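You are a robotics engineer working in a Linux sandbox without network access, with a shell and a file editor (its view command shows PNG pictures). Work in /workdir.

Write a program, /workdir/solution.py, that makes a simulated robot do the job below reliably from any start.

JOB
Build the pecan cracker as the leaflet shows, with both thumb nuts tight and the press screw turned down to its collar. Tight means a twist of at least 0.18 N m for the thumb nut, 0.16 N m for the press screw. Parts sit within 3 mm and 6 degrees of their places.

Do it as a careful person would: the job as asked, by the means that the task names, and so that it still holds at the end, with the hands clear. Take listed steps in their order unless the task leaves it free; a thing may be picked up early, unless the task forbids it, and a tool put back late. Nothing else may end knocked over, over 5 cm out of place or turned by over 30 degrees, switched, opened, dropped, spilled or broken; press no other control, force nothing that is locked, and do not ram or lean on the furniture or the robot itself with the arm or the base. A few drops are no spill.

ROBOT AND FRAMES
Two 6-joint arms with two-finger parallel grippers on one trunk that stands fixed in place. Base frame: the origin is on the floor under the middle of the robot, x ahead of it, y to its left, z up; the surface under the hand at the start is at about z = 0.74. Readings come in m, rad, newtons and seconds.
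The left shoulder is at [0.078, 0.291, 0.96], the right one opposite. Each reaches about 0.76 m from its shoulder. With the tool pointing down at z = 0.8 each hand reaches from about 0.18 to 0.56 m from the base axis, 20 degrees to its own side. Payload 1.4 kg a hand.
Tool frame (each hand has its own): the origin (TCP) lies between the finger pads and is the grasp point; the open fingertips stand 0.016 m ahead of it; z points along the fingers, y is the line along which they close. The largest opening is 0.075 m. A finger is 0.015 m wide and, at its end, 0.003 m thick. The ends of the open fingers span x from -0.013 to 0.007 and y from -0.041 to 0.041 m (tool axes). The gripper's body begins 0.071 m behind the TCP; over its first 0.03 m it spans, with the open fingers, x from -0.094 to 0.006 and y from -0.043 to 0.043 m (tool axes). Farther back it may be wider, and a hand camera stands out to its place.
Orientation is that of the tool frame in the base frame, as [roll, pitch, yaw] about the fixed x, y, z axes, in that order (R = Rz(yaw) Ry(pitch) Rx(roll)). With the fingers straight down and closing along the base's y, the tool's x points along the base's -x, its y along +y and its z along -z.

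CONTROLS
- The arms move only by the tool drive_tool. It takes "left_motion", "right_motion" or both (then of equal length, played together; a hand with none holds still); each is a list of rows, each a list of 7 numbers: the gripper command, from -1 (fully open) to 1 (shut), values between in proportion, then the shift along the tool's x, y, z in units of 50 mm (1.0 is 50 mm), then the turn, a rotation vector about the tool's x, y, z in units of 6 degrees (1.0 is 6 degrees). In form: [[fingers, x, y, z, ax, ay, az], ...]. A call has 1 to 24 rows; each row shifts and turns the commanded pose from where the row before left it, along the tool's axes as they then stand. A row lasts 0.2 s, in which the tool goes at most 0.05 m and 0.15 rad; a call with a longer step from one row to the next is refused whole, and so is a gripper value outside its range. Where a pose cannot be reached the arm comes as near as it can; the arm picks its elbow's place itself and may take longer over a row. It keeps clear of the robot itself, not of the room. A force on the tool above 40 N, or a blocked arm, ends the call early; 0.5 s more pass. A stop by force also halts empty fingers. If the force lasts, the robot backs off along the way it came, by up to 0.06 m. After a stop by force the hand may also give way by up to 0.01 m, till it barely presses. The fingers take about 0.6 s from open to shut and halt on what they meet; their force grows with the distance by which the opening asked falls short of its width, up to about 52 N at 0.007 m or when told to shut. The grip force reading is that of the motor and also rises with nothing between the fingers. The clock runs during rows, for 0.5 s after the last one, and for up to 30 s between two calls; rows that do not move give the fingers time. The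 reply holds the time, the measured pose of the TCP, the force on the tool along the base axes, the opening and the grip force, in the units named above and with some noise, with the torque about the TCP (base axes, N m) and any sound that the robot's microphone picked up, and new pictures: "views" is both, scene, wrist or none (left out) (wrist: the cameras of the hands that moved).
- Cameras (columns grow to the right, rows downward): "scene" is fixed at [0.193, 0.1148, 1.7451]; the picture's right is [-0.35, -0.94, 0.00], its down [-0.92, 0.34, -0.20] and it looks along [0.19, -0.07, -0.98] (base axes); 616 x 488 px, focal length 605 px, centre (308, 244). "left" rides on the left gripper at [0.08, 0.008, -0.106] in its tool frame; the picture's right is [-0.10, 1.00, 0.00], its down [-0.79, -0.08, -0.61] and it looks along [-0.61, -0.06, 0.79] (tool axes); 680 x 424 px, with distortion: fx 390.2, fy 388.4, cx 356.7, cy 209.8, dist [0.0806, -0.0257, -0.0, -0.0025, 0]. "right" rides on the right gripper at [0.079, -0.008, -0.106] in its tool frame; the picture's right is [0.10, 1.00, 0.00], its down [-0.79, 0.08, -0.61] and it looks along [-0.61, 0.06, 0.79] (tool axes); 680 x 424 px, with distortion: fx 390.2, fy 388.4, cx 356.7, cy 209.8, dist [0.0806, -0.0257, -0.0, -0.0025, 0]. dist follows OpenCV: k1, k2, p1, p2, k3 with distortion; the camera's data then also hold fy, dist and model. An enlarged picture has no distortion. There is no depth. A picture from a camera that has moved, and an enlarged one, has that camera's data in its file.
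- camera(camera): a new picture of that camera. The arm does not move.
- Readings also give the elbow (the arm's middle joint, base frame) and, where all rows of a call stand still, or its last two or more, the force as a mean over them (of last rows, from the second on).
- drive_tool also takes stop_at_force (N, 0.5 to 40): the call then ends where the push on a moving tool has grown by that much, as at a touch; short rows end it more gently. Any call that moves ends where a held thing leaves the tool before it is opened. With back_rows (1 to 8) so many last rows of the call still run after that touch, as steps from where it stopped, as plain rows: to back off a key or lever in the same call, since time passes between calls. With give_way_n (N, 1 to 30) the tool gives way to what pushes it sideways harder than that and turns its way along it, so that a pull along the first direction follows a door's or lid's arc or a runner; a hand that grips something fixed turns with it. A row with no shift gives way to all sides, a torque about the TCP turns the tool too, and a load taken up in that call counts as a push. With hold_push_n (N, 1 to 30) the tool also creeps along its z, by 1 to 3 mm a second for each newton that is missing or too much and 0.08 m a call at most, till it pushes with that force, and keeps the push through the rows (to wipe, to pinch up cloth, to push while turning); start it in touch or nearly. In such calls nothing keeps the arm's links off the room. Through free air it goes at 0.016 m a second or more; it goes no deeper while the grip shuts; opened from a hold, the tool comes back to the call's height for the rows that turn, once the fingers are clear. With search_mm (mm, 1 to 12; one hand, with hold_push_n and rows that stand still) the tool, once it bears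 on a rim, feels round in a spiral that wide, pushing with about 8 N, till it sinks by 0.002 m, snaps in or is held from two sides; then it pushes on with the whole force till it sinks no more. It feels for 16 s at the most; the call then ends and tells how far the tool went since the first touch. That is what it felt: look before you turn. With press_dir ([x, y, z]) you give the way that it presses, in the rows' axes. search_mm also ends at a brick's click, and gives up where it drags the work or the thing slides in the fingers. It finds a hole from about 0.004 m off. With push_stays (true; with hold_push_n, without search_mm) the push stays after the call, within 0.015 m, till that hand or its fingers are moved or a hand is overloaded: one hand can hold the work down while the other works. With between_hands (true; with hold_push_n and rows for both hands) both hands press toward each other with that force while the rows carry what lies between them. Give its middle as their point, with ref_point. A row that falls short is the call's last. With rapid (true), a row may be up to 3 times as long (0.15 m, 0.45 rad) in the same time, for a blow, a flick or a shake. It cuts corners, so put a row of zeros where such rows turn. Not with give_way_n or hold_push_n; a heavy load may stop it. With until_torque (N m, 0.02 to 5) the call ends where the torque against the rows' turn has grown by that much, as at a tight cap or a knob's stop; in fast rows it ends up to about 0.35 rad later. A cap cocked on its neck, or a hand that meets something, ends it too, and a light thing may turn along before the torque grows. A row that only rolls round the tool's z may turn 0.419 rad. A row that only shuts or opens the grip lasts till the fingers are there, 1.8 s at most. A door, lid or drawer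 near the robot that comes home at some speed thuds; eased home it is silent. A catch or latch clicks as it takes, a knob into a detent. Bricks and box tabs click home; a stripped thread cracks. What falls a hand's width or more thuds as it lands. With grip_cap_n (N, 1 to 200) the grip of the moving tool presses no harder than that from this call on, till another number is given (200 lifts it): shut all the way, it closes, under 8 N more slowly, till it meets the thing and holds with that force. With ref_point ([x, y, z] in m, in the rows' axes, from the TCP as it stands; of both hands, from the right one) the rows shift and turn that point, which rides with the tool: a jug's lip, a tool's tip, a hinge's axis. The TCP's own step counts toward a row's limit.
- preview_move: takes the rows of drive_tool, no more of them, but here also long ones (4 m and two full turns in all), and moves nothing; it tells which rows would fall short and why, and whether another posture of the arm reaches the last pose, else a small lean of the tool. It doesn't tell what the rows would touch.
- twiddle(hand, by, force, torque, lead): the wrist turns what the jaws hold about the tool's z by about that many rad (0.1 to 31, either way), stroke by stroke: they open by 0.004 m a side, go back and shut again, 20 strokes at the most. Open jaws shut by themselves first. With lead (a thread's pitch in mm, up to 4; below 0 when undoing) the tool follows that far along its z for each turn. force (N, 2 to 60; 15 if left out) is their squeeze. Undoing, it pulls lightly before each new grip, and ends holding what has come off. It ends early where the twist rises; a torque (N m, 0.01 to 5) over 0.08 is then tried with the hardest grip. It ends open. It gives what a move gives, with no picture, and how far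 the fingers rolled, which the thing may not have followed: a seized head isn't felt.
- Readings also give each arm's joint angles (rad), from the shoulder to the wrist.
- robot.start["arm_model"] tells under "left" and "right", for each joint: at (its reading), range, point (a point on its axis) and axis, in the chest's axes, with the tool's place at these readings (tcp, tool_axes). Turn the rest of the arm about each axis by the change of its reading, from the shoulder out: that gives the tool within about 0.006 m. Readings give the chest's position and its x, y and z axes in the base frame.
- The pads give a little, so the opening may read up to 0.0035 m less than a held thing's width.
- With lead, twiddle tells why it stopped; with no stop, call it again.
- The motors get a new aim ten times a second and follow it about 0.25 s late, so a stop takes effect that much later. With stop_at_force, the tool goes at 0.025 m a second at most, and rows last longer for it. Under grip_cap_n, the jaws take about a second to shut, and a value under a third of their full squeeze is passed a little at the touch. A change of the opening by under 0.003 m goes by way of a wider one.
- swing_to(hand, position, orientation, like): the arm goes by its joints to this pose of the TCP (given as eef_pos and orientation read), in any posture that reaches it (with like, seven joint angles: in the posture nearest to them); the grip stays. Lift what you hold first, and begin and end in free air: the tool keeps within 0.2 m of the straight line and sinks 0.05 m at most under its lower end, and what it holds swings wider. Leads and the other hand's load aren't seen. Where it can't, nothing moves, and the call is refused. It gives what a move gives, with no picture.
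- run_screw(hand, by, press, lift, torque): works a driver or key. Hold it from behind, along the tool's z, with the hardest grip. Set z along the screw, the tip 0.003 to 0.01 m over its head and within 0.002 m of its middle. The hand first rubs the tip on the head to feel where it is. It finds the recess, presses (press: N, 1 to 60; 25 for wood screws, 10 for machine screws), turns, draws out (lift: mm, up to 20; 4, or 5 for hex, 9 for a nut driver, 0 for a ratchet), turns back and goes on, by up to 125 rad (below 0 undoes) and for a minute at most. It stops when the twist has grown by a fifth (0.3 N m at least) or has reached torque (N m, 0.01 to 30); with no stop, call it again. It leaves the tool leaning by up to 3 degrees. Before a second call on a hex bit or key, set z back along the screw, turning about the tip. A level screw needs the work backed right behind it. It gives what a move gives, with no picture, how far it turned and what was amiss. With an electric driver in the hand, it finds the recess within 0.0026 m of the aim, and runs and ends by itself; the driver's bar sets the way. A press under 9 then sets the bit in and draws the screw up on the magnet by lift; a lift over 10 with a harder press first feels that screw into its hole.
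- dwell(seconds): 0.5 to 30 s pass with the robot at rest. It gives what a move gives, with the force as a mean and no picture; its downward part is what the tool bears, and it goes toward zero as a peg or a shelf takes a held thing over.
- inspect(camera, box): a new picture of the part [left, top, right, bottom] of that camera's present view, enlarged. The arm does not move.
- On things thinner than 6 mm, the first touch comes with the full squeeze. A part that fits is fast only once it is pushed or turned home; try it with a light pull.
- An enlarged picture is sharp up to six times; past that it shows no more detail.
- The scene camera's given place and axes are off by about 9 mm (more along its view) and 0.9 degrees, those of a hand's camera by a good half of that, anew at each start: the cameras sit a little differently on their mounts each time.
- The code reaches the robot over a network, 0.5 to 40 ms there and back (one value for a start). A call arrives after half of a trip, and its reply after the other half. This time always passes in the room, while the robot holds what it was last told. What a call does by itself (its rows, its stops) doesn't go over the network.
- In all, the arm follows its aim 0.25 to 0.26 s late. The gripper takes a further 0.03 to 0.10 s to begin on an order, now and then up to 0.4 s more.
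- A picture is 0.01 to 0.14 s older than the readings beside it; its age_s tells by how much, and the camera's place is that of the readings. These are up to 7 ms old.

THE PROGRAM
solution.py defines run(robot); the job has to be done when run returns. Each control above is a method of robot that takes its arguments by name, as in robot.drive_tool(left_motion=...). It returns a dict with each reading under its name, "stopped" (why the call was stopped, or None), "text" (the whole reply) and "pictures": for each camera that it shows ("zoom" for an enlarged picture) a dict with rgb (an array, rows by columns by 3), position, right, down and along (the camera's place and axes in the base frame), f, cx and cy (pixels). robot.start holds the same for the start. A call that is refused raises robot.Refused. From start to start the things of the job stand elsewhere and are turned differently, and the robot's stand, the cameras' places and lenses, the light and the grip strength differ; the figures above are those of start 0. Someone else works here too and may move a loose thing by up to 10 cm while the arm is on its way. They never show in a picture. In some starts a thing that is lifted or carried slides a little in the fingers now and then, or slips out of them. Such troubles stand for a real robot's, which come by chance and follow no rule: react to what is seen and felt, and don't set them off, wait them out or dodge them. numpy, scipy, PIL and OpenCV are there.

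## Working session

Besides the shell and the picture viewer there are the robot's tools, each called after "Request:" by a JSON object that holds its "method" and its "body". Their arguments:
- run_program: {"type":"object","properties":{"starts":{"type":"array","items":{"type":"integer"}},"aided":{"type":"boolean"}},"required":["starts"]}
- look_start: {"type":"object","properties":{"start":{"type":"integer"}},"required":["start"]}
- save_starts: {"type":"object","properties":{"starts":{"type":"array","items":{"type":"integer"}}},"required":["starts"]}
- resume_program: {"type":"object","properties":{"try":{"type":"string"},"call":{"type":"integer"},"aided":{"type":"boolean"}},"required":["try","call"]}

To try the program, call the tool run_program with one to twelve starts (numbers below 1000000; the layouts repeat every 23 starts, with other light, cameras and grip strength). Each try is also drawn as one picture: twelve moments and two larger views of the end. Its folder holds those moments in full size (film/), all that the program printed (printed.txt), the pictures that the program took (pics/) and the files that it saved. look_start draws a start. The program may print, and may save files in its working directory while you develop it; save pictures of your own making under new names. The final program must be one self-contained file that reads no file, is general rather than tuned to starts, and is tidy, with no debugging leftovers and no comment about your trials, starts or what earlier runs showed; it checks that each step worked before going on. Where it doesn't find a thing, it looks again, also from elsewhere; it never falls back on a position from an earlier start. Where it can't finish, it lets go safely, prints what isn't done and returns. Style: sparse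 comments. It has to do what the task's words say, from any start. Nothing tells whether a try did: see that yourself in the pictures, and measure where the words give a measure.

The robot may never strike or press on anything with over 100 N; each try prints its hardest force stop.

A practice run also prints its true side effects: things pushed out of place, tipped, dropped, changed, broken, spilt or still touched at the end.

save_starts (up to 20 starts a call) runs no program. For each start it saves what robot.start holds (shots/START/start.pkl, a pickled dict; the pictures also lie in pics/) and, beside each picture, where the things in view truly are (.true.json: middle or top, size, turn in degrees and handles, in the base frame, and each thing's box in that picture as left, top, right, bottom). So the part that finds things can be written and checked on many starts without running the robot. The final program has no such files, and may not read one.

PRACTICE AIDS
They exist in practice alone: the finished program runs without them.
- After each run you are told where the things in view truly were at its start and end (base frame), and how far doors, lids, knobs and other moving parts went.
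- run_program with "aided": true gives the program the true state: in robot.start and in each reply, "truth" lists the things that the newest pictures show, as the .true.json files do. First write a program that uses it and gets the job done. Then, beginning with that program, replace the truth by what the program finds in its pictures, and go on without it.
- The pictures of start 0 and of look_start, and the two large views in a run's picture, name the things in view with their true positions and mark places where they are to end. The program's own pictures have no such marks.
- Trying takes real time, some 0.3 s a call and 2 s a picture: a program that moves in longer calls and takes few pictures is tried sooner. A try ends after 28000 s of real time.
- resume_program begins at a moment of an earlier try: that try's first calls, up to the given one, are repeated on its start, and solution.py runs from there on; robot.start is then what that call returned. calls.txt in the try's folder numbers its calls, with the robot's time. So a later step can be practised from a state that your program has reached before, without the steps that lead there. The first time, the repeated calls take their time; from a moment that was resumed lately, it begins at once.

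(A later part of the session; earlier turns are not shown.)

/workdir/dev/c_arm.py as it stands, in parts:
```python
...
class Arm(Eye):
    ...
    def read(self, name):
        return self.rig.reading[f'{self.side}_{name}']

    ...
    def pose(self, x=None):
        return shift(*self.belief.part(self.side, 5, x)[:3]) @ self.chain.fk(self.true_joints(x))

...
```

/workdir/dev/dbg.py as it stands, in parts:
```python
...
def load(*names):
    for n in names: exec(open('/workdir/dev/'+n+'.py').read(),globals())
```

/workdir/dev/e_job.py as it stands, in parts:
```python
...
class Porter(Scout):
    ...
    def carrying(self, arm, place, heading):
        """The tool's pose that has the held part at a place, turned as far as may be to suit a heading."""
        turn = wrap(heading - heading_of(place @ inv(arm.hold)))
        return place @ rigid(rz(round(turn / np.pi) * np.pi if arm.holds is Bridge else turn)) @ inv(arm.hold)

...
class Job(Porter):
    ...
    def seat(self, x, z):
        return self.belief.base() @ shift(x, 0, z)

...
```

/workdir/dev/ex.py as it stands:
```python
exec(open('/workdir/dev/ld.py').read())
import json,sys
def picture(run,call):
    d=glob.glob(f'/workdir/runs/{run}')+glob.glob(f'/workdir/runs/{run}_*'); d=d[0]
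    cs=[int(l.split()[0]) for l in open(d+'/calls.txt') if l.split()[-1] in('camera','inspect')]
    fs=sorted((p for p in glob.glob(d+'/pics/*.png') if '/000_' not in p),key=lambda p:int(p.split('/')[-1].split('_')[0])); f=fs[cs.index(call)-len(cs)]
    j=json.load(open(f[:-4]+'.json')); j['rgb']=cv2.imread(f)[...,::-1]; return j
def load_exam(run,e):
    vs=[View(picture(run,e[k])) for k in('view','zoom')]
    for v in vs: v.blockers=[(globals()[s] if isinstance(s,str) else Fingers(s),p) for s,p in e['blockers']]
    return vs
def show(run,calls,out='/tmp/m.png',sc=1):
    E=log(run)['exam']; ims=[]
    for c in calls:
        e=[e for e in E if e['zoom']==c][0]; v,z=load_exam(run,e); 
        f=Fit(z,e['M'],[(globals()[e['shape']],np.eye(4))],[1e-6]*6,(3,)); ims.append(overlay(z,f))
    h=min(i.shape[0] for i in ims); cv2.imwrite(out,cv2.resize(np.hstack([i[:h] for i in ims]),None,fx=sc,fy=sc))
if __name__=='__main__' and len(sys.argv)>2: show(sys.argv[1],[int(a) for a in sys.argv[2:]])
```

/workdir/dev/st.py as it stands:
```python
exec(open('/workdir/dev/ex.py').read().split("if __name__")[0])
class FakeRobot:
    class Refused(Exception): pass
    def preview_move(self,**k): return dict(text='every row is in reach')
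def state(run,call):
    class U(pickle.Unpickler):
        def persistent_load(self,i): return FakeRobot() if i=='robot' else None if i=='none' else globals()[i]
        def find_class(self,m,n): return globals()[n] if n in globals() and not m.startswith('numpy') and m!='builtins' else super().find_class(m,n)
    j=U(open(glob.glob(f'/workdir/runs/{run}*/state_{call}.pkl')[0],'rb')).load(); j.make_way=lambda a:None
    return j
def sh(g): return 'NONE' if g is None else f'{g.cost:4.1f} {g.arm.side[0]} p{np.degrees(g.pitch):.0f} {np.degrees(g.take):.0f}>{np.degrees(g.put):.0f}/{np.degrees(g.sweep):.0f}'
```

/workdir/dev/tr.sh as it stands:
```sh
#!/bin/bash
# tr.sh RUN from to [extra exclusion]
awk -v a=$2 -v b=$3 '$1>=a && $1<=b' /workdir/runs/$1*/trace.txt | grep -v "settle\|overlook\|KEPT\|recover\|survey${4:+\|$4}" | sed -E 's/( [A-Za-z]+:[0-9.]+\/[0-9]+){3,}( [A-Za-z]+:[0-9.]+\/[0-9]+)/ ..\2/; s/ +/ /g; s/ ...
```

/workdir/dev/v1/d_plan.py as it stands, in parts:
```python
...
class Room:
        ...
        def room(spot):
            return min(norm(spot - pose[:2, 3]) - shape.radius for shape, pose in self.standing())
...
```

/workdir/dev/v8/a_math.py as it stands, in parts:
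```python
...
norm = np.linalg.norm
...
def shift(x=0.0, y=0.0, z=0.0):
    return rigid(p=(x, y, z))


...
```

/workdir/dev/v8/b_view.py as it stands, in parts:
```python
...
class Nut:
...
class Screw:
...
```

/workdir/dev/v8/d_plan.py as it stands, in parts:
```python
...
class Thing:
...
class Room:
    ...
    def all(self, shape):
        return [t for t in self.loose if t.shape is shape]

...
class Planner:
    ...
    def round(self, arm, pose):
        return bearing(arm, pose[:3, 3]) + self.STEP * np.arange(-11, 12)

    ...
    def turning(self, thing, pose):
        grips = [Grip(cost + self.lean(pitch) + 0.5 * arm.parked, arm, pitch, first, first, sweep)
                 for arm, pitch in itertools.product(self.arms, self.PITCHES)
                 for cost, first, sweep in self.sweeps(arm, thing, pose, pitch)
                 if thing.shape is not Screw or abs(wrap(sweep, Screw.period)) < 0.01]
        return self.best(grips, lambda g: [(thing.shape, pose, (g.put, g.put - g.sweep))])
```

```bash
cd /workdir/dev; ./tr.sh 043_start17 50 560 "exam\|sight" | cut -c1-170 | head -150
```

```text
 55 fingers True 8 [-0.84 2.76 6.97 -0.04 0.02 0.21] [ 0.45 0.17 -0.29 -1.16 1.54 -5.06]
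 55 fetch Cup T[557. -6. 757.]
 55 confirm right Cup[431.46 122. 735.61] 1.198
 63 plan Grip(7.6 right p28 take69 put11 sw0)
 63 pick Cup[430.88 125.78 738.92] Grip(7.6 right p28 take69 put11 sw0)
 74 shut 200 0.027 54.3
 75 insert Grip(7.6 right p28 take69 put11 sw0) 0
 83 trace 8 True [-5.9 -3.58 40.78 -0.8 0.63] h11  F [-0.5, -1.2, 1.5] T [0.03, 0.1, 0.05] w 26.7/53.5
 85 trace 4 True [-4.63 -3.75 27.83 -0.98 0.83] h11  F [-8.8, -6.1, -0.6] T [0.05, 0.1, 0.1] w 26.7/53.4
 96 sink [-0.24 0.14 23.7 0.22 -0.12] h10  F [-5.0, -2.6, 1.9] T [-0.02, 0.05, 0.0] w 26.7/53.7
 99 feel_way_in [ 3.57 0.43 16.1 3.15 -3.82] h9  F [0.0, 0.0, 0.9] T [0.01, -0.07, 0.01] w 26.7/53.7
 99 let_go right
 102 check_seat right Cup[ 0. 0. 18.]
 106 inspect model [ 0. 0. 18.] seen [ 7.15 0.67 15.55 0. -0.23 -0. ]
 109 inspect model [ 0. 0. 18.] seen [ 1.35 0.13 17.53 0.15 0.59 -0. ]
 109 mount Bridge 0
 109 fetch Bridge T[558. -5. 829.]
 109 confirm left Bridge[501.92 380.36 741.37] -1.042
 116 plan Grip(4.3 left p35 take-59 put-36 sw0)
 116 pick Bridge[524.64 388.09 738.66] Grip(4.3 left p35 take-59 put-36 sw0)
 128 shut 200 0.0274 55.4
 129 insert Grip(4.3 left p35 take-59 put-36 sw0) 0
 159 TROUBLE the bridge does not line up
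 161 mount Bridge 0
 161 insert Grip(4.3 left p35 take-59 put-36 sw0) 0
 187 sink [ -1.59 1.76 107.44 0.95 -0.01] h-32  F [-3.9, 2.8, -0.1] T [0.02, 0.03, -0.04] w 27.5/55.2
 188 trace 12 True [-1.1 2.1 89.25 -0.97 0.66] h-32  F [5.1, -3.1, 10.2] T [0.12, 0.12, 0.0] w 27.5/54.8
 188 let_go left
 191 check_seat left Bridge[ 0. 0. 90.5]
 194 inspect model [ 0. 0. 90.5] seen [ 0.23 -0.21 90.45 0.25 0.08 -0.02]
 194 mount Nut -0.060
 194 fetch Nut T[501. -19. 852.]
 194 confirm right Nut[317.92 -35.22 740.39] 1.322
 203 plan Grip(6.6 right p28 take77 put93 sw120)
 203 pick Nut[317.51 -28.6 739.97] Grip(6.6 right p28 take77 put93 sw120)
 214 shut 200 0.0268 55.6
 215 insert Grip(6.6 right p28 take77 put93 sw120) -0.060
 234 sink [-59.76 0.08 113.6 -0.44 0.21] h94  F [-5.1, -2.3, 2.2] T [0.08, -0.11, -0.05] w 26.8/55.3
 235 trace 1 True [-59.83 -0.17 112.76 -0.21 -0.12] h92  F [10.5, 4.3, 2.7] T [-0.09, 0.13, 0.09] w 26.8/54.9
 235 start_thread right T[500. -24. 874.] . 2.094
 236 trace 15 True [-63.65 1.89 134.02] h-26  F [-7.2, -5.7, 3.0] T [-0.15, 0.32, 0.13] w 26.8/54.5
 238 let_go right
 241 tighten Nut[-60. 0. 113.5] -0.060
 242 plan Grip(6.2 right p28 take93 put93 sw120)
 253 inspect model [-60. 0. 113.5] seen [-60.69 -0.46 113.48 -0.44 0.17 11.34]
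 255 shut 30 0.0268 26.4
 256 trace 15 True [-64.05 2.24 133.52] h-27  F [-6.7, -6.9, 2.3] T [-0.04, 0.1, 0.13] w 26.7/26.6
 260 inspect model [-60.69 -0.46 113.06] seen [ -60.11 -0.12 113.19 0.04 0.21 -107.36]
 262 shut 30 0.0272 27.5
 263 trace 15 True [-63.04 1.5 132.52] h-27  F [-7.1, -6.9, 1.8] T [0.03, 0.05, 0.13] w 27.1/26.5
 268 shut 30 0.0268 25.5
 269 trace 15 True [-63.26 1.6 134.59] h-27  F [-9.1, -7.0, -0.3] T [0.07, 0.04, 0.15] w 26.7/27.3
 273 shut 30 0.0267 25.9
 274 STOPPED drive_tool stopped in row 5 (right hand): the torque grew by the amount asked; the commanded pose is now the measured one
 275 trace 15 False [-61.39 -6.28 132.29] h79  F [-2.0, -0.3, -0.7] T [0.0, 0.11, 0.11] w 26.7/25.9
 279 inspect model [-60.11 -0.12 112.31] seen [-60.19 -0.43 112.39 -0.12 0.19 17.04]
 283 shut 200 0.0267 54.6
 288 pull False [0.07, 0.11, 0.08, 0.09, 0.11]
 292 inspect model [-60.19 -0.43 112.37] seen [-60.25 -0.28 112.34 -0.05 -0.03 26.22]
 294 shut 30 0.0272 26.7
 295 trace 15 True [-64.05 3.06 131.85] h-26  F [-7.1, -6.9, 0.0] T [-0.12, 0.25, 0.1] w 27.1/26.3
 300 shut 30 0.0267 26.5
 301 trace 15 True [-63.97 3. 133.16] h-26  F [-8.7, -6.3, 0.1] T [-0.08, 0.22, 0.08] w 26.7/26.6
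 305 shut 30 0.0271 26.7
 306 trace 15 True [-63.27 2.49 131.79] h-26  F [-7.3, -5.7, -0.2] T [-0.18, 0.22, 0.11] w 27.1/26.3
 310 shut 30 0.0267 26.0
 311 trace 15 True [-63.7 2.76 131.81] h-26  F [-6.8, -6.8, -0.2] T [-0.11, 0.24, 0.09] w 26.5/26.9
 315 inspect model [-60.25 -0.28 110.69] seen [-59.4 -0.84 110.27 -0.46 -0.31 -95.39]
 318 shut 30 0.0267 26.5
 319 trace 15 True [-63.78 2.88 129.87] h-26  F [-7.3, -6.8, -0.3] T [-0.02, 0.29, 0.13] w 26.7/27.0
 323 shut 30 0.0268 25.8
 324 trace 15 True [-63.93 2.94 130.06] h-26  F [-6.9, -6.0, -0.5] T [-0.1, 0.25, 0.11] w 26.6/27.3
 328 shut 30 0.0267 26.5
 329 trace 15 True [-63.51 2.77 129.07] h-26  F [-8.6, -6.9, 0.0] T [-0.11, 0.28, 0.14] w 26.7/26.5
 333 shut 30 0.0268 26.6
 334 trace 15 True [-63.33 2.44 129.96] h-26  F [-7.5, -6.9, -0.2] T [-0.1, 0.22, 0.14] w 26.8/25.9
 338 inspect model [-59.4 -0.84 108.62] seen [-59.22 -0.97 108.46 0.05 0.5 144.71]
 340 shut 30 0.0267 26.7
 341 trace 15 True [-63.79 2.94 128.87] h-26  F [-7.7, -7.0, -0.3] T [-0.15, 0.24, 0.1] w 26.7/27.3
 345 shut 30 0.0266 26.1
 346 trace 15 True [-64.19 3.23 127.25] h-26  F [-8.0, -7.1, -0.2] T [-0.16, 0.2, 0.09] w 26.6/25.9
 350 shut 30 0.0267 26.3
 351 trace 15 True [-63.69 2.84 128.21] h-26  F [-7.8, -6.8, 0.6] T [-0.09, 0.22, 0.1] w 26.7/26.3
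 355 shut 30 0.0267 26.4
 356 trace 15 True [-64.14 3.06 126.84] h-26  F [-8.1, -5.8, -0.2] T [-0.15, 0.27, 0.13] w 26.7/26.8
 360 inspect model [-59.22 -0.97 106.81] seen [-59.32 -0.76 106.87 0.09 0.35 39.24]
 362 shut 30 0.0264 25.9
 363 trace 15 True [-63.06 2.47 126.41] h-27  F [-7.5, -6.5, -0.8] T [-0.07, 0.11, 0.11] w 26.4/25.6
 367 shut 30 0.0266 26.3
 368 trace 15 True [-63.18 2.66 126.82] h-25  F [-7.1, -6.9, 0.0] T [0.0, 0.14, 0.41] w 26.6/26.9
 372 inspect model [-59.32 -0.76 106.05] seen [-58.98 -1.08 105.81 0. 0.14 161.45]
 374 shut 200 0.0266 55.2
 378 pull True [0.39, 0.31, 0.36, 0.45]
 378 let_go right
 383 inspect model [-58.98 -1.08 105.81] seen [-60.72 -0.75 105.64 0.41 0.89 172.75]
 383 mount Nut 0.060
 383 fetch Nut T[616. 8. 852.]
 383 confirm left Nut[329.63 54.48 739.55] -0.738
 390 plan None
 393 plan Grip(0.4 right p16 take63 put63 sw0)
 393 pick Nut[330.17 59.01 739.94] Grip(0.4 right p16 take63 put63 sw0)
 408 shut 200 0.0264 55.2
 409 set_aside right
 411 place T[300. 20. 738.] tilt 0
 413 STOPPED drive_tool stopped in row 8 (right hand): the held thing left the tool; the commanded pose is now the measured one
 414 TROUBLE the right arm was stopped in row 8 (right hand): the held thing left the tool; the commanded pose is now the measured one
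 417 mount Nut 0.060
 417 fetch Nut T[616. 8. 852.]
 422 confirm left Nut[341.59 -0.32 754.96] -0.992
 429 plan Grip(27.2 right p48 take57 put57 sw0)
 429 pick Nut[341.81 -1.65 755.46] Grip(27.2 right p48 take57 put57 sw0)
 444 shut 200 0.0263 55.3
 445 set_aside right
 447 place T[299. -50. 754.] tilt 100
 457 sink [-259.92 16.29 19.73 99.92 -16.12] h100  F [-2.9, -3.7, 4.9] T [0.09, 0.03, -0.05] w 26.6/55.2
 457 let_go right .
 460 confirm right Nut[300.72 -47.53 757.78] 1.682
 466 plan Grip(3.9 right p48 take97 put97 sw0)
 466 pick Nut[296.77 -43.9 752.05] Grip(3.9 right p48 take97 put97 sw0)
 478 shut 200 0.0263 54.7
 479 set_aside right
 481 place T[300. -59. 739.] tilt 6
 490 sink [-261.42 7.14 3.54 6.87 -1.24] h98  F [-1.9, -3.8, 4.7] T [0.08, 0.0, -0.01] w 26.0/55.3
 490 let_go right .
 493 confirm left Nut[301.3 -56.78 741.59] -1.325
 501 plan None
 504 plan Grip(0.3 right p0 take75 put75 sw0)
 504 pick Nut[303.97 -55.64 739.1 ] Grip(0.3 right p0 take75 put75 sw0)
 522 shut 200 0.0263 54.7
 523 set_aside right
 525 place T[300. 20. 738.] tilt 0
 533 sink [-245.84 83.16 0.65 0.1 -0.06] h75  F [-1.9, -2.4, 3.9] T [0.06, -0.02, 0.0] w 26.3/55.0
 533 let_go right .
 536 confirm left Nut[299.49 20.8 738.7 ] -0.862
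 543 plan None
 546 plan Grip(0.3 right p8 take73 put73 sw0)
 546 pick Nut[302.05 16.88 739.94] Grip(0.3 right p8 take73 put73 sw0)
```

View /workdir/runs/043_start17/film.png

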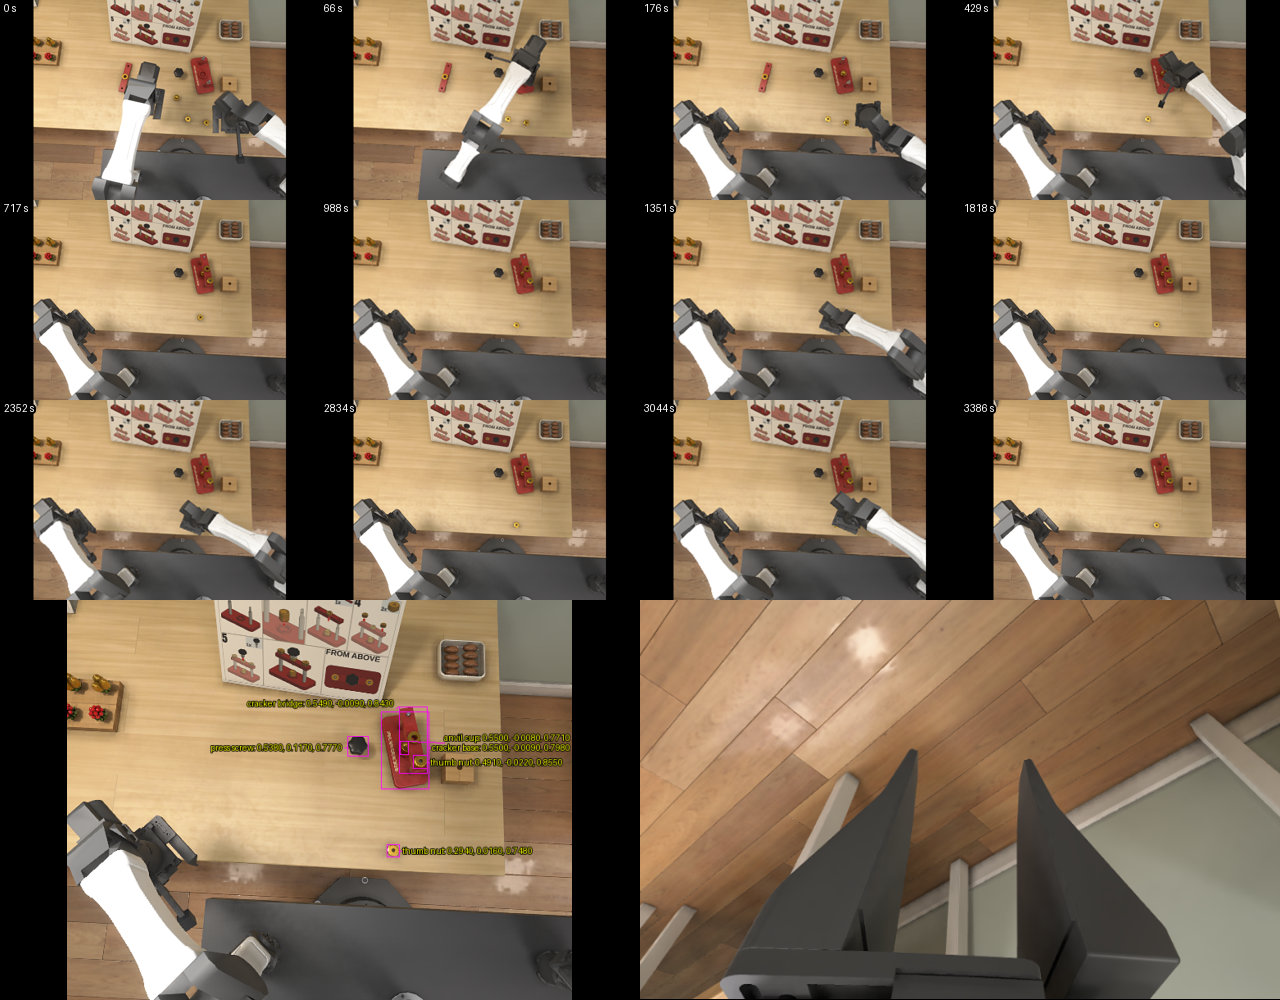

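```bash
cd /workdir/dev; cat > t57.py <<'E'
exec(open('/workdir/dev/st.py').read())
j=state('043_start17',383); room=j.room; P=j.planner
print([(t.shape.__name__,t.pose[:3,3]) for t in room.loose]); print(np.c_[room.YS,room.wall][::5].T)
x0=j.belief.x.copy(); arm=j.rig.arms['right']
nut=room.all(Nut)[0]
for d in np.arange(0,0.15,0.01):
    j.belief.x=x0.copy(); u=arm.shoulder-x0[72:74]; j.belief.x[72:74]+=d*u/norm(u)
    goal=j.seat(0.06,Nut.REST)
    g=P.carrying(nut,goal,True); t=P.turning(Thing(Nut,shift(.06,0,Nut.REST)),goal)
    s=P.carrying(room.all(Screw)[0],j.seat(0,Screw.REST),True)
    print(f'{d:.2f}',[round(norm(goal[:2,3]-a.shoulder),3) for a in j.arms],sh(g),'|',sh(t),'| screw',sh(s))
E
python3 t57.py; python3 - <<'E'
import json,glob,numpy as np
for s in range(16):
    for f in glob.glob(f'/workdir/shots/{s}/pics/*.true.json'):
        ts=json.load(open(f)); ts=ts if isinstance(ts,list) else ts.get('things',ts)
        b=[t for t in ts if t['name']=='cracker base']
        if b:
            b=b[0]; c=np.array(b['centre'][:2]); u=np.array([np.cos(np.radians(b['yaw'])),np.sin(np.radians(b['yaw']))])
            print(s,c,b['yaw'],[round(min(np.linalg.norm(c+k*u-[.078,y]) for y in(-.291,.291)),3) for k in(-.06,0,.06)]); break
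E
```

```text
[('Screw', array([0.54, 0.11, 0.74])), ('Block', array([ 0.51, -0.14,  0.74])), ('Nut', array([0.33, 0.05, 0.74]))]
[[-0.5  -0.45 -0.4  -0.35 -0.3  -0.25 -0.2  -0.15 -0.1  -0.05  0.    0.05  0.1   0.15  0.2   0.25  0.3   0.35  0.4   0.45  0.5   0.55]
 [ 0.71  0.63  0.71  0.71  0.71  2.    2.    2.    2.    2.    2.    2.    0.7   0.7   0.7   0.71  2.    0.73  2.    2.    2.    2.  ]]
0.00 [np.float64(0.628), np.float64(0.636)] NONE | NONE | screw 12.7 l p41 325>-2/60
0.01 [np.float64(0.623), np.float64(0.626)] NONE | NONE | screw 12.5 l p41 325>-2/60
0.02 [np.float64(0.618), np.float64(0.616)] 16.4 r p41 63>59/60 | 16.4 r p41 59>59/60 | screw 11.7 r p41 25>71/90
0.03 [np.float64(0.613), np.float64(0.606)] 14.2 r p41 63>59/60 | 13.9 r p41 59>59/60 | screw 10.4 r p41 25>71/90
0.04 [np.float64(0.608), np.float64(0.596)] 13.8 r p41 63>59/60 | 13.5 r p41 59>59/60 | screw 10.0 r p41 25>71/90
0.05 [np.float64(0.603), np.float64(0.586)] 12.4 r p35 63>59/60 | 12.0 r p35 59>59/60 | screw  9.9 r p41 25>71/90
0.06 [np.float64(0.599), np.float64(0.576)] 11.5 r p41 63>69/90 | 11.2 r p41 69>69/90 | screw  9.8 r p41 25>71/90
0.07 [np.float64(0.594), np.float64(0.566)] 10.9 r p41 53>69/90 | 10.5 r p41 69>69/90 | screw  9.4 l p41 325>12/90
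0.08 [np.float64(0.59), np.float64(0.556)]  9.1 r p35 53>69/90 |  8.7 r p35 69>69/90 | screw  9.1 l p41 325>11/90
0.09 [np.float64(0.586), np.float64(0.546)]  8.7 r p35 53>69/90 |  8.2 r p35 69>69/90 | screw  9.0 l p41 325>10/90
0.10 [np.float64(0.582), np.float64(0.536)]  8.0 r p28 53>69/90 |  7.6 r p28 69>69/90 | screw  9.0 l p41 325>9/90
0.11 [np.float64(0.578), np.float64(0.526)]  7.3 r p28 53>89/120 |  6.8 r p28 89>89/120 | screw  8.1 l p35 325>8/90
0.12 [np.float64(0.574), np.float64(0.516)]  6.5 r p28 53>89/120 |  5.9 r p28 89>89/120 | screw  7.4 l p35 325>7/90
0.13 [np.float64(0.571), np.float64(0.506)]  6.2 r p28 53>89/120 |  5.7 r p28 89>89/120 | screw  7.0 l p35 325>6/90
0.14 [np.float64(0.567), np.float64(0.496)]  5.9 r p21 63>89/120 |  5.4 r p21 89>89/120 | screw  6.8 l p35 325>5/90
0 [0.471 0.098] -101.0 [np.float64(0.426), np.float64(0.438), np.float64(0.457)]
1 [0.429 0.037] -81.0 [np.float64(0.393), np.float64(0.433), np.float64(0.45)]
2 [0.449 0.243] 12.0 [np.float64(0.318), np.float64(0.374), np.float64(0.431)]
3 [ 0.376 -0.011] -49.0 [np.float64(0.364), np.float64(0.409), np.float64(0.411)]
4 [0.467 0.049] 50.0 [np.float64(0.454), np.float64(0.458), np.float64(0.47)]
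5 [ 0.395 -0.087] 80.0 [np.float64(0.339), np.float64(0.377), np.float64(0.42)]
6 [0.497 0.086] 57.0 [np.float64(0.463), np.float64(0.466), np.float64(0.477)]
7 [0.43  0.136] -44.0 [np.float64(0.329), np.float64(0.385), np.float64(0.441)]
8 [0.505 0.046] -53.0 [np.float64(0.438), np.float64(0.492), np.float64(0.546)]
9 [ 0.413 -0.032] -64.0 [np.float64(0.41), np.float64(0.423), np.float64(0.415)]
10 [0.51  0.033] 155.0 [np.float64(0.563), np.float64(0.503), np.float64(0.444)]
11 [ 0.393 -0.139] -177.0 [np.float64(0.406), np.float64(0.35), np.float64(0.295)]
12 [0.351 0.16 ] -86.0 [np.float64(0.278), np.float64(0.303), np.float64(0.337)]
13 [0.48  0.187] 144.0 [np.float64(0.472), np.float64(0.415), np.float64(0.36)]
14 [ 0.286 -0.112] 156.0 [np.float64(0.305), np.float64(0.274), np.float64(0.255)]
15 [ 0.439 -0.026] 84.0 [np.float64(0.41), np.float64(0.448), np.float64(0.448)]
```

```bash
cd /workdir/dev; ./tr.sh 043_start17 76 112 zzz | cut -c1-200;  awk '$1>=129 && $1<=190' ../runs/043_start17/trace.txt | sed -E 's/ +/ /g' | cut -c1-160; cat y_exp.py | head -30
```

```text
 79 sight right 0.87/196 True n1 [ 0.44 -0.51 -0.59 -0.06 -0. -0.11] 
 81 exam right Cup:0.92/95 Cup:1.00/97 OK [496.65 -47.56 883.08] d [ 0.82 1.07 -0.17 0.1 -0.02 -0.01] 
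 83 trace 8 True [-5.9 -3.58 40.78 -0.8 0.63] h11  F [-0.5, -1.2, 1.5] T [0.03, 0.1, 0.05] w 26.7/53.5
 84 sight right 0.71/164 True n2 [ 1.92 -0.57 -1.65 -0.22 0.51 -0.03] 
 85 trace 4 True [-4.63 -3.75 27.83 -0.98 0.83] h11  F [-8.8, -6.1, -0.6] T [0.05, 0.1, 0.1] w 26.7/53.4
 87 exam right Cup:1.00/26 Cup:1.00/25 OK [553.47 -9.58 763.82] d [-0.38 -0.02 -2.34 0.18 1.33 -0.02] 
 88 sight right 0.65/150 True n2 [-0.76 0.91 -0.59 0.04 0.63 0.1 ] 
 92 sight right 0.63/159 True n2 [-1.34 0.82 -1.07 0.19 0.53 0.16] 
 95 sight right 0.65/156 True n2 [ 1.31 0.23 -0.44 0.15 0.28 -0.14] 
 96 sink [-0.24 0.14 23.7 0.22 -0.12] h10  F [-5.0, -2.6, 1.9] T [-0.02, 0.05, 0.0] w 26.7/53.7
 99 feel_way_in [ 3.57 0.43 16.1 3.15 -3.82] h9  F [0.0, 0.0, 0.9] T [0.01, -0.07, 0.01] w 26.7/53.7
 99 let_go right
 102 check_seat right Cup[ 0. 0. 18.]
 105 sight right 0.84/258 True n1 [ 4.08 2.24 3.12 0.45 -0.25 -0.17] 
 106 exam right Cup:0.64/56 Cup:0.96/45 OK [564.99 -2.66 753.97] d [ 6.81 2.28 -2.45 0.05 -0.23 -0. ] 
 106 inspect model [ 0. 0. 18.] seen [ 7.15 0.67 15.55 0. -0.23 -0. ]
 108 sight right 0.91/207 True n1 [ 0.21 0.3 0.9 -0.02 -0.26 0.57] 
 109 exam right Cup:0.60/120 Cup:0.78/120 OK [559.17 -4.56 755.83] d [ 1.28 0.44 -0.47 0. 0.6 -0. ] 
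 109 inspect model [ 0. 0. 18.] seen [ 1.35 0.13 17.53 0.15 0.59 -0. ]
 109 mount Bridge 0
 109 fetch Bridge T[558. -5. 829.]
 109 confirm left Bridge[501.92 380.36 741.37] -1.042
 129 KEPT 129
 129 insert Grip(4.3 left p35 take-59 put-36 sw0) 0
 129 overlook left . -0.620
 133 sight left 0.94/51 True n1 [-0.21 -0.81 0.07 0.04 -0.02 -0.31] 
 135 exam left Bridge:0.86/191 Bridge:0.81/192 OK [491.58 44.92 877.58] d [ 0.08 0.38 0.56 0.75 0.38 -0.27] 
 138 sight left 0.97/66 True n1 [-1.31 -1.59 -0.61 -0.04 0.19 -0.01] 
 141 exam left Bridge:0.89/190 Bridge:0.85/191 OK [553.3 -0.71 855.35] d [ 0.54 -0.48 -0.04 -1.13 -1.35 -0.38] 
 142 sight left 1.00/65 True n1 [-1.24 -0.41 -0.13 0.01 0.21 0.02] 
 147 settle 5.3 [-2.55 1.28 -1.82 -0.05 0.13 -0.11]
 148 sight left 0.97/62 True n1 [-0.14 -0.12 -1.03 0. 0.1 -0. ] 
 153 settle 5.3 [-2.4 1.38 -0.62 -0.1 0.04 -0.05]
 154 sight left 0.97/62 True n1 [ 0.52 -0.53 0.1 -0.07 0.03 0.02] 
 159 settle 4.9 [-2.27 1.3 -1.35 -0.13 0.11 -0.02]
 159 TROUBLE the bridge does not line up
 159 recover left True
 161 recover right True
 161 mount Bridge 0
 161 KEPT 161
 161 insert Grip(4.3 left p35 take-59 put-36 sw0) 0
 161 overlook left . -0.620
 163 sight left 0.90/58 True n1 [ 0.54 0.58 0.34 0.01 -0.07 -0.1 ] 
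 165 exam left Bridge:0.77/191 Bridge:0.77/192 OK [491.21 41.65 873.95] d [-0.41 0.37 -2.43 -0.12 0.51 -1.59] 
 168 sight left 1.00/66 True n1 [-0.68 -1.14 0.12 0. 0.09 0.05] 
 171 exam left Bridge:0.83/190 Bridge:0.83/190 OK [554.25 -0.82 855.38] d [ 0.36 -0.32 -0.01 -0.82 -0.94 -0.15] 
 172 sight left 1.00/66 True n1 [ 0.06 0.49 -0.02 -0.02 0.09 0.2 ] 
 177 settle 2.2 [-0.65 0.59 0.71 -0.36 -0.13 0.02]
 178 sight left 0.97/59 True n1 [-0.14 -0.53 -0.73 -0.03 0.03 0.04] 
 183 settle 3.5 [ 0.31 0.2 3.55 -0.67 -0.52 -0.02]
 184 sight left 0.93/56 True n1 [ 0.35 -0.27 -0.93 0.01 -0.01 0.06] 
 186 settle 2.3 [-0.46 0.89 0.32 -0.54 -0.12 0.01]
 187 sink [ -1.59 1.76 107.44 0.95 -0.01] h-32 lag [-0.06 1.27 -0.46 0.12 -0.32 0.01] F [-3.9, 2.8, -0.1] T [0.02, 0.03, -0.04] w 27.5/55.2
 188 trace 12 True [-1.1 2.1 89.25 -0.97 0.66] h-32 lag [ 0.26 2.24 2.24 -1.4 0.89 -0.49] F [5.1, -3.1, 10.2] T [0.12, 0.12, 0.0] w 27.5/54.8
 188 let_go left

I4 = np.eye(4)
def sight(rig, arm, blockers=(), view=None, quiet=False):
    b = rig.belief; shapes = [(Base, I4)]
    view = view or arm.view()
    M = inv(arm.camera()) @ b.base()
    C = b.spread(lambda x: untwist(inv(M) @ inv(arm.camera(x)) @ b.base(x)))
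    sd = np.sqrt(np.diag(C))
    reaches = (4, 3, 2, 2)
    bl = [(s, inv(arm.camera()) @ T) for s, T in blockers]
    if sd[:3].max() > 0.002:
        M, _ = slide(view, M, shapes, 50, bl)
        reaches = (10, 6, 4, 3, 2, 2)
    fit = Fit(view, M, shapes, [.01, .01, .01, .05, .05, .05] if len(reaches) > 4 else 4 * sd, reaches, bl)
    e = mm(untwist(inv(inv(arm.camera()) @ b.base()) @ fit.M))
    ok = False
    if fit.score > 0.6:
        noise = np.linalg.inv(fit.info + np.eye(6) * 100) + np.diag([1e-4] * 3 + [5e-4] * 3) ** 2
        ok = b.learn(lambda x: untwist(inv(fit.M) @ inv(arm.camera(x)) @ b.base(x)), noise, 60)
    if not quiet or not ok: print(len(LOG), 'sight', arm.side, round(fit.score, 2), fit.seen, e, ok, round(getattr(b, 'surprise', 0), 1))
    return view


def looking(arm, point, R, distance, ray=(0, -0.25, 1)):
    L = arm.lens()
    return rigid(R, point - R @ apply(L, np.array(ray) / norm(ray) * distance))


def bearing(arm, p):
    return math.atan2(*(np.array(p[:2]) - arm.shoulder)[::-1])
```

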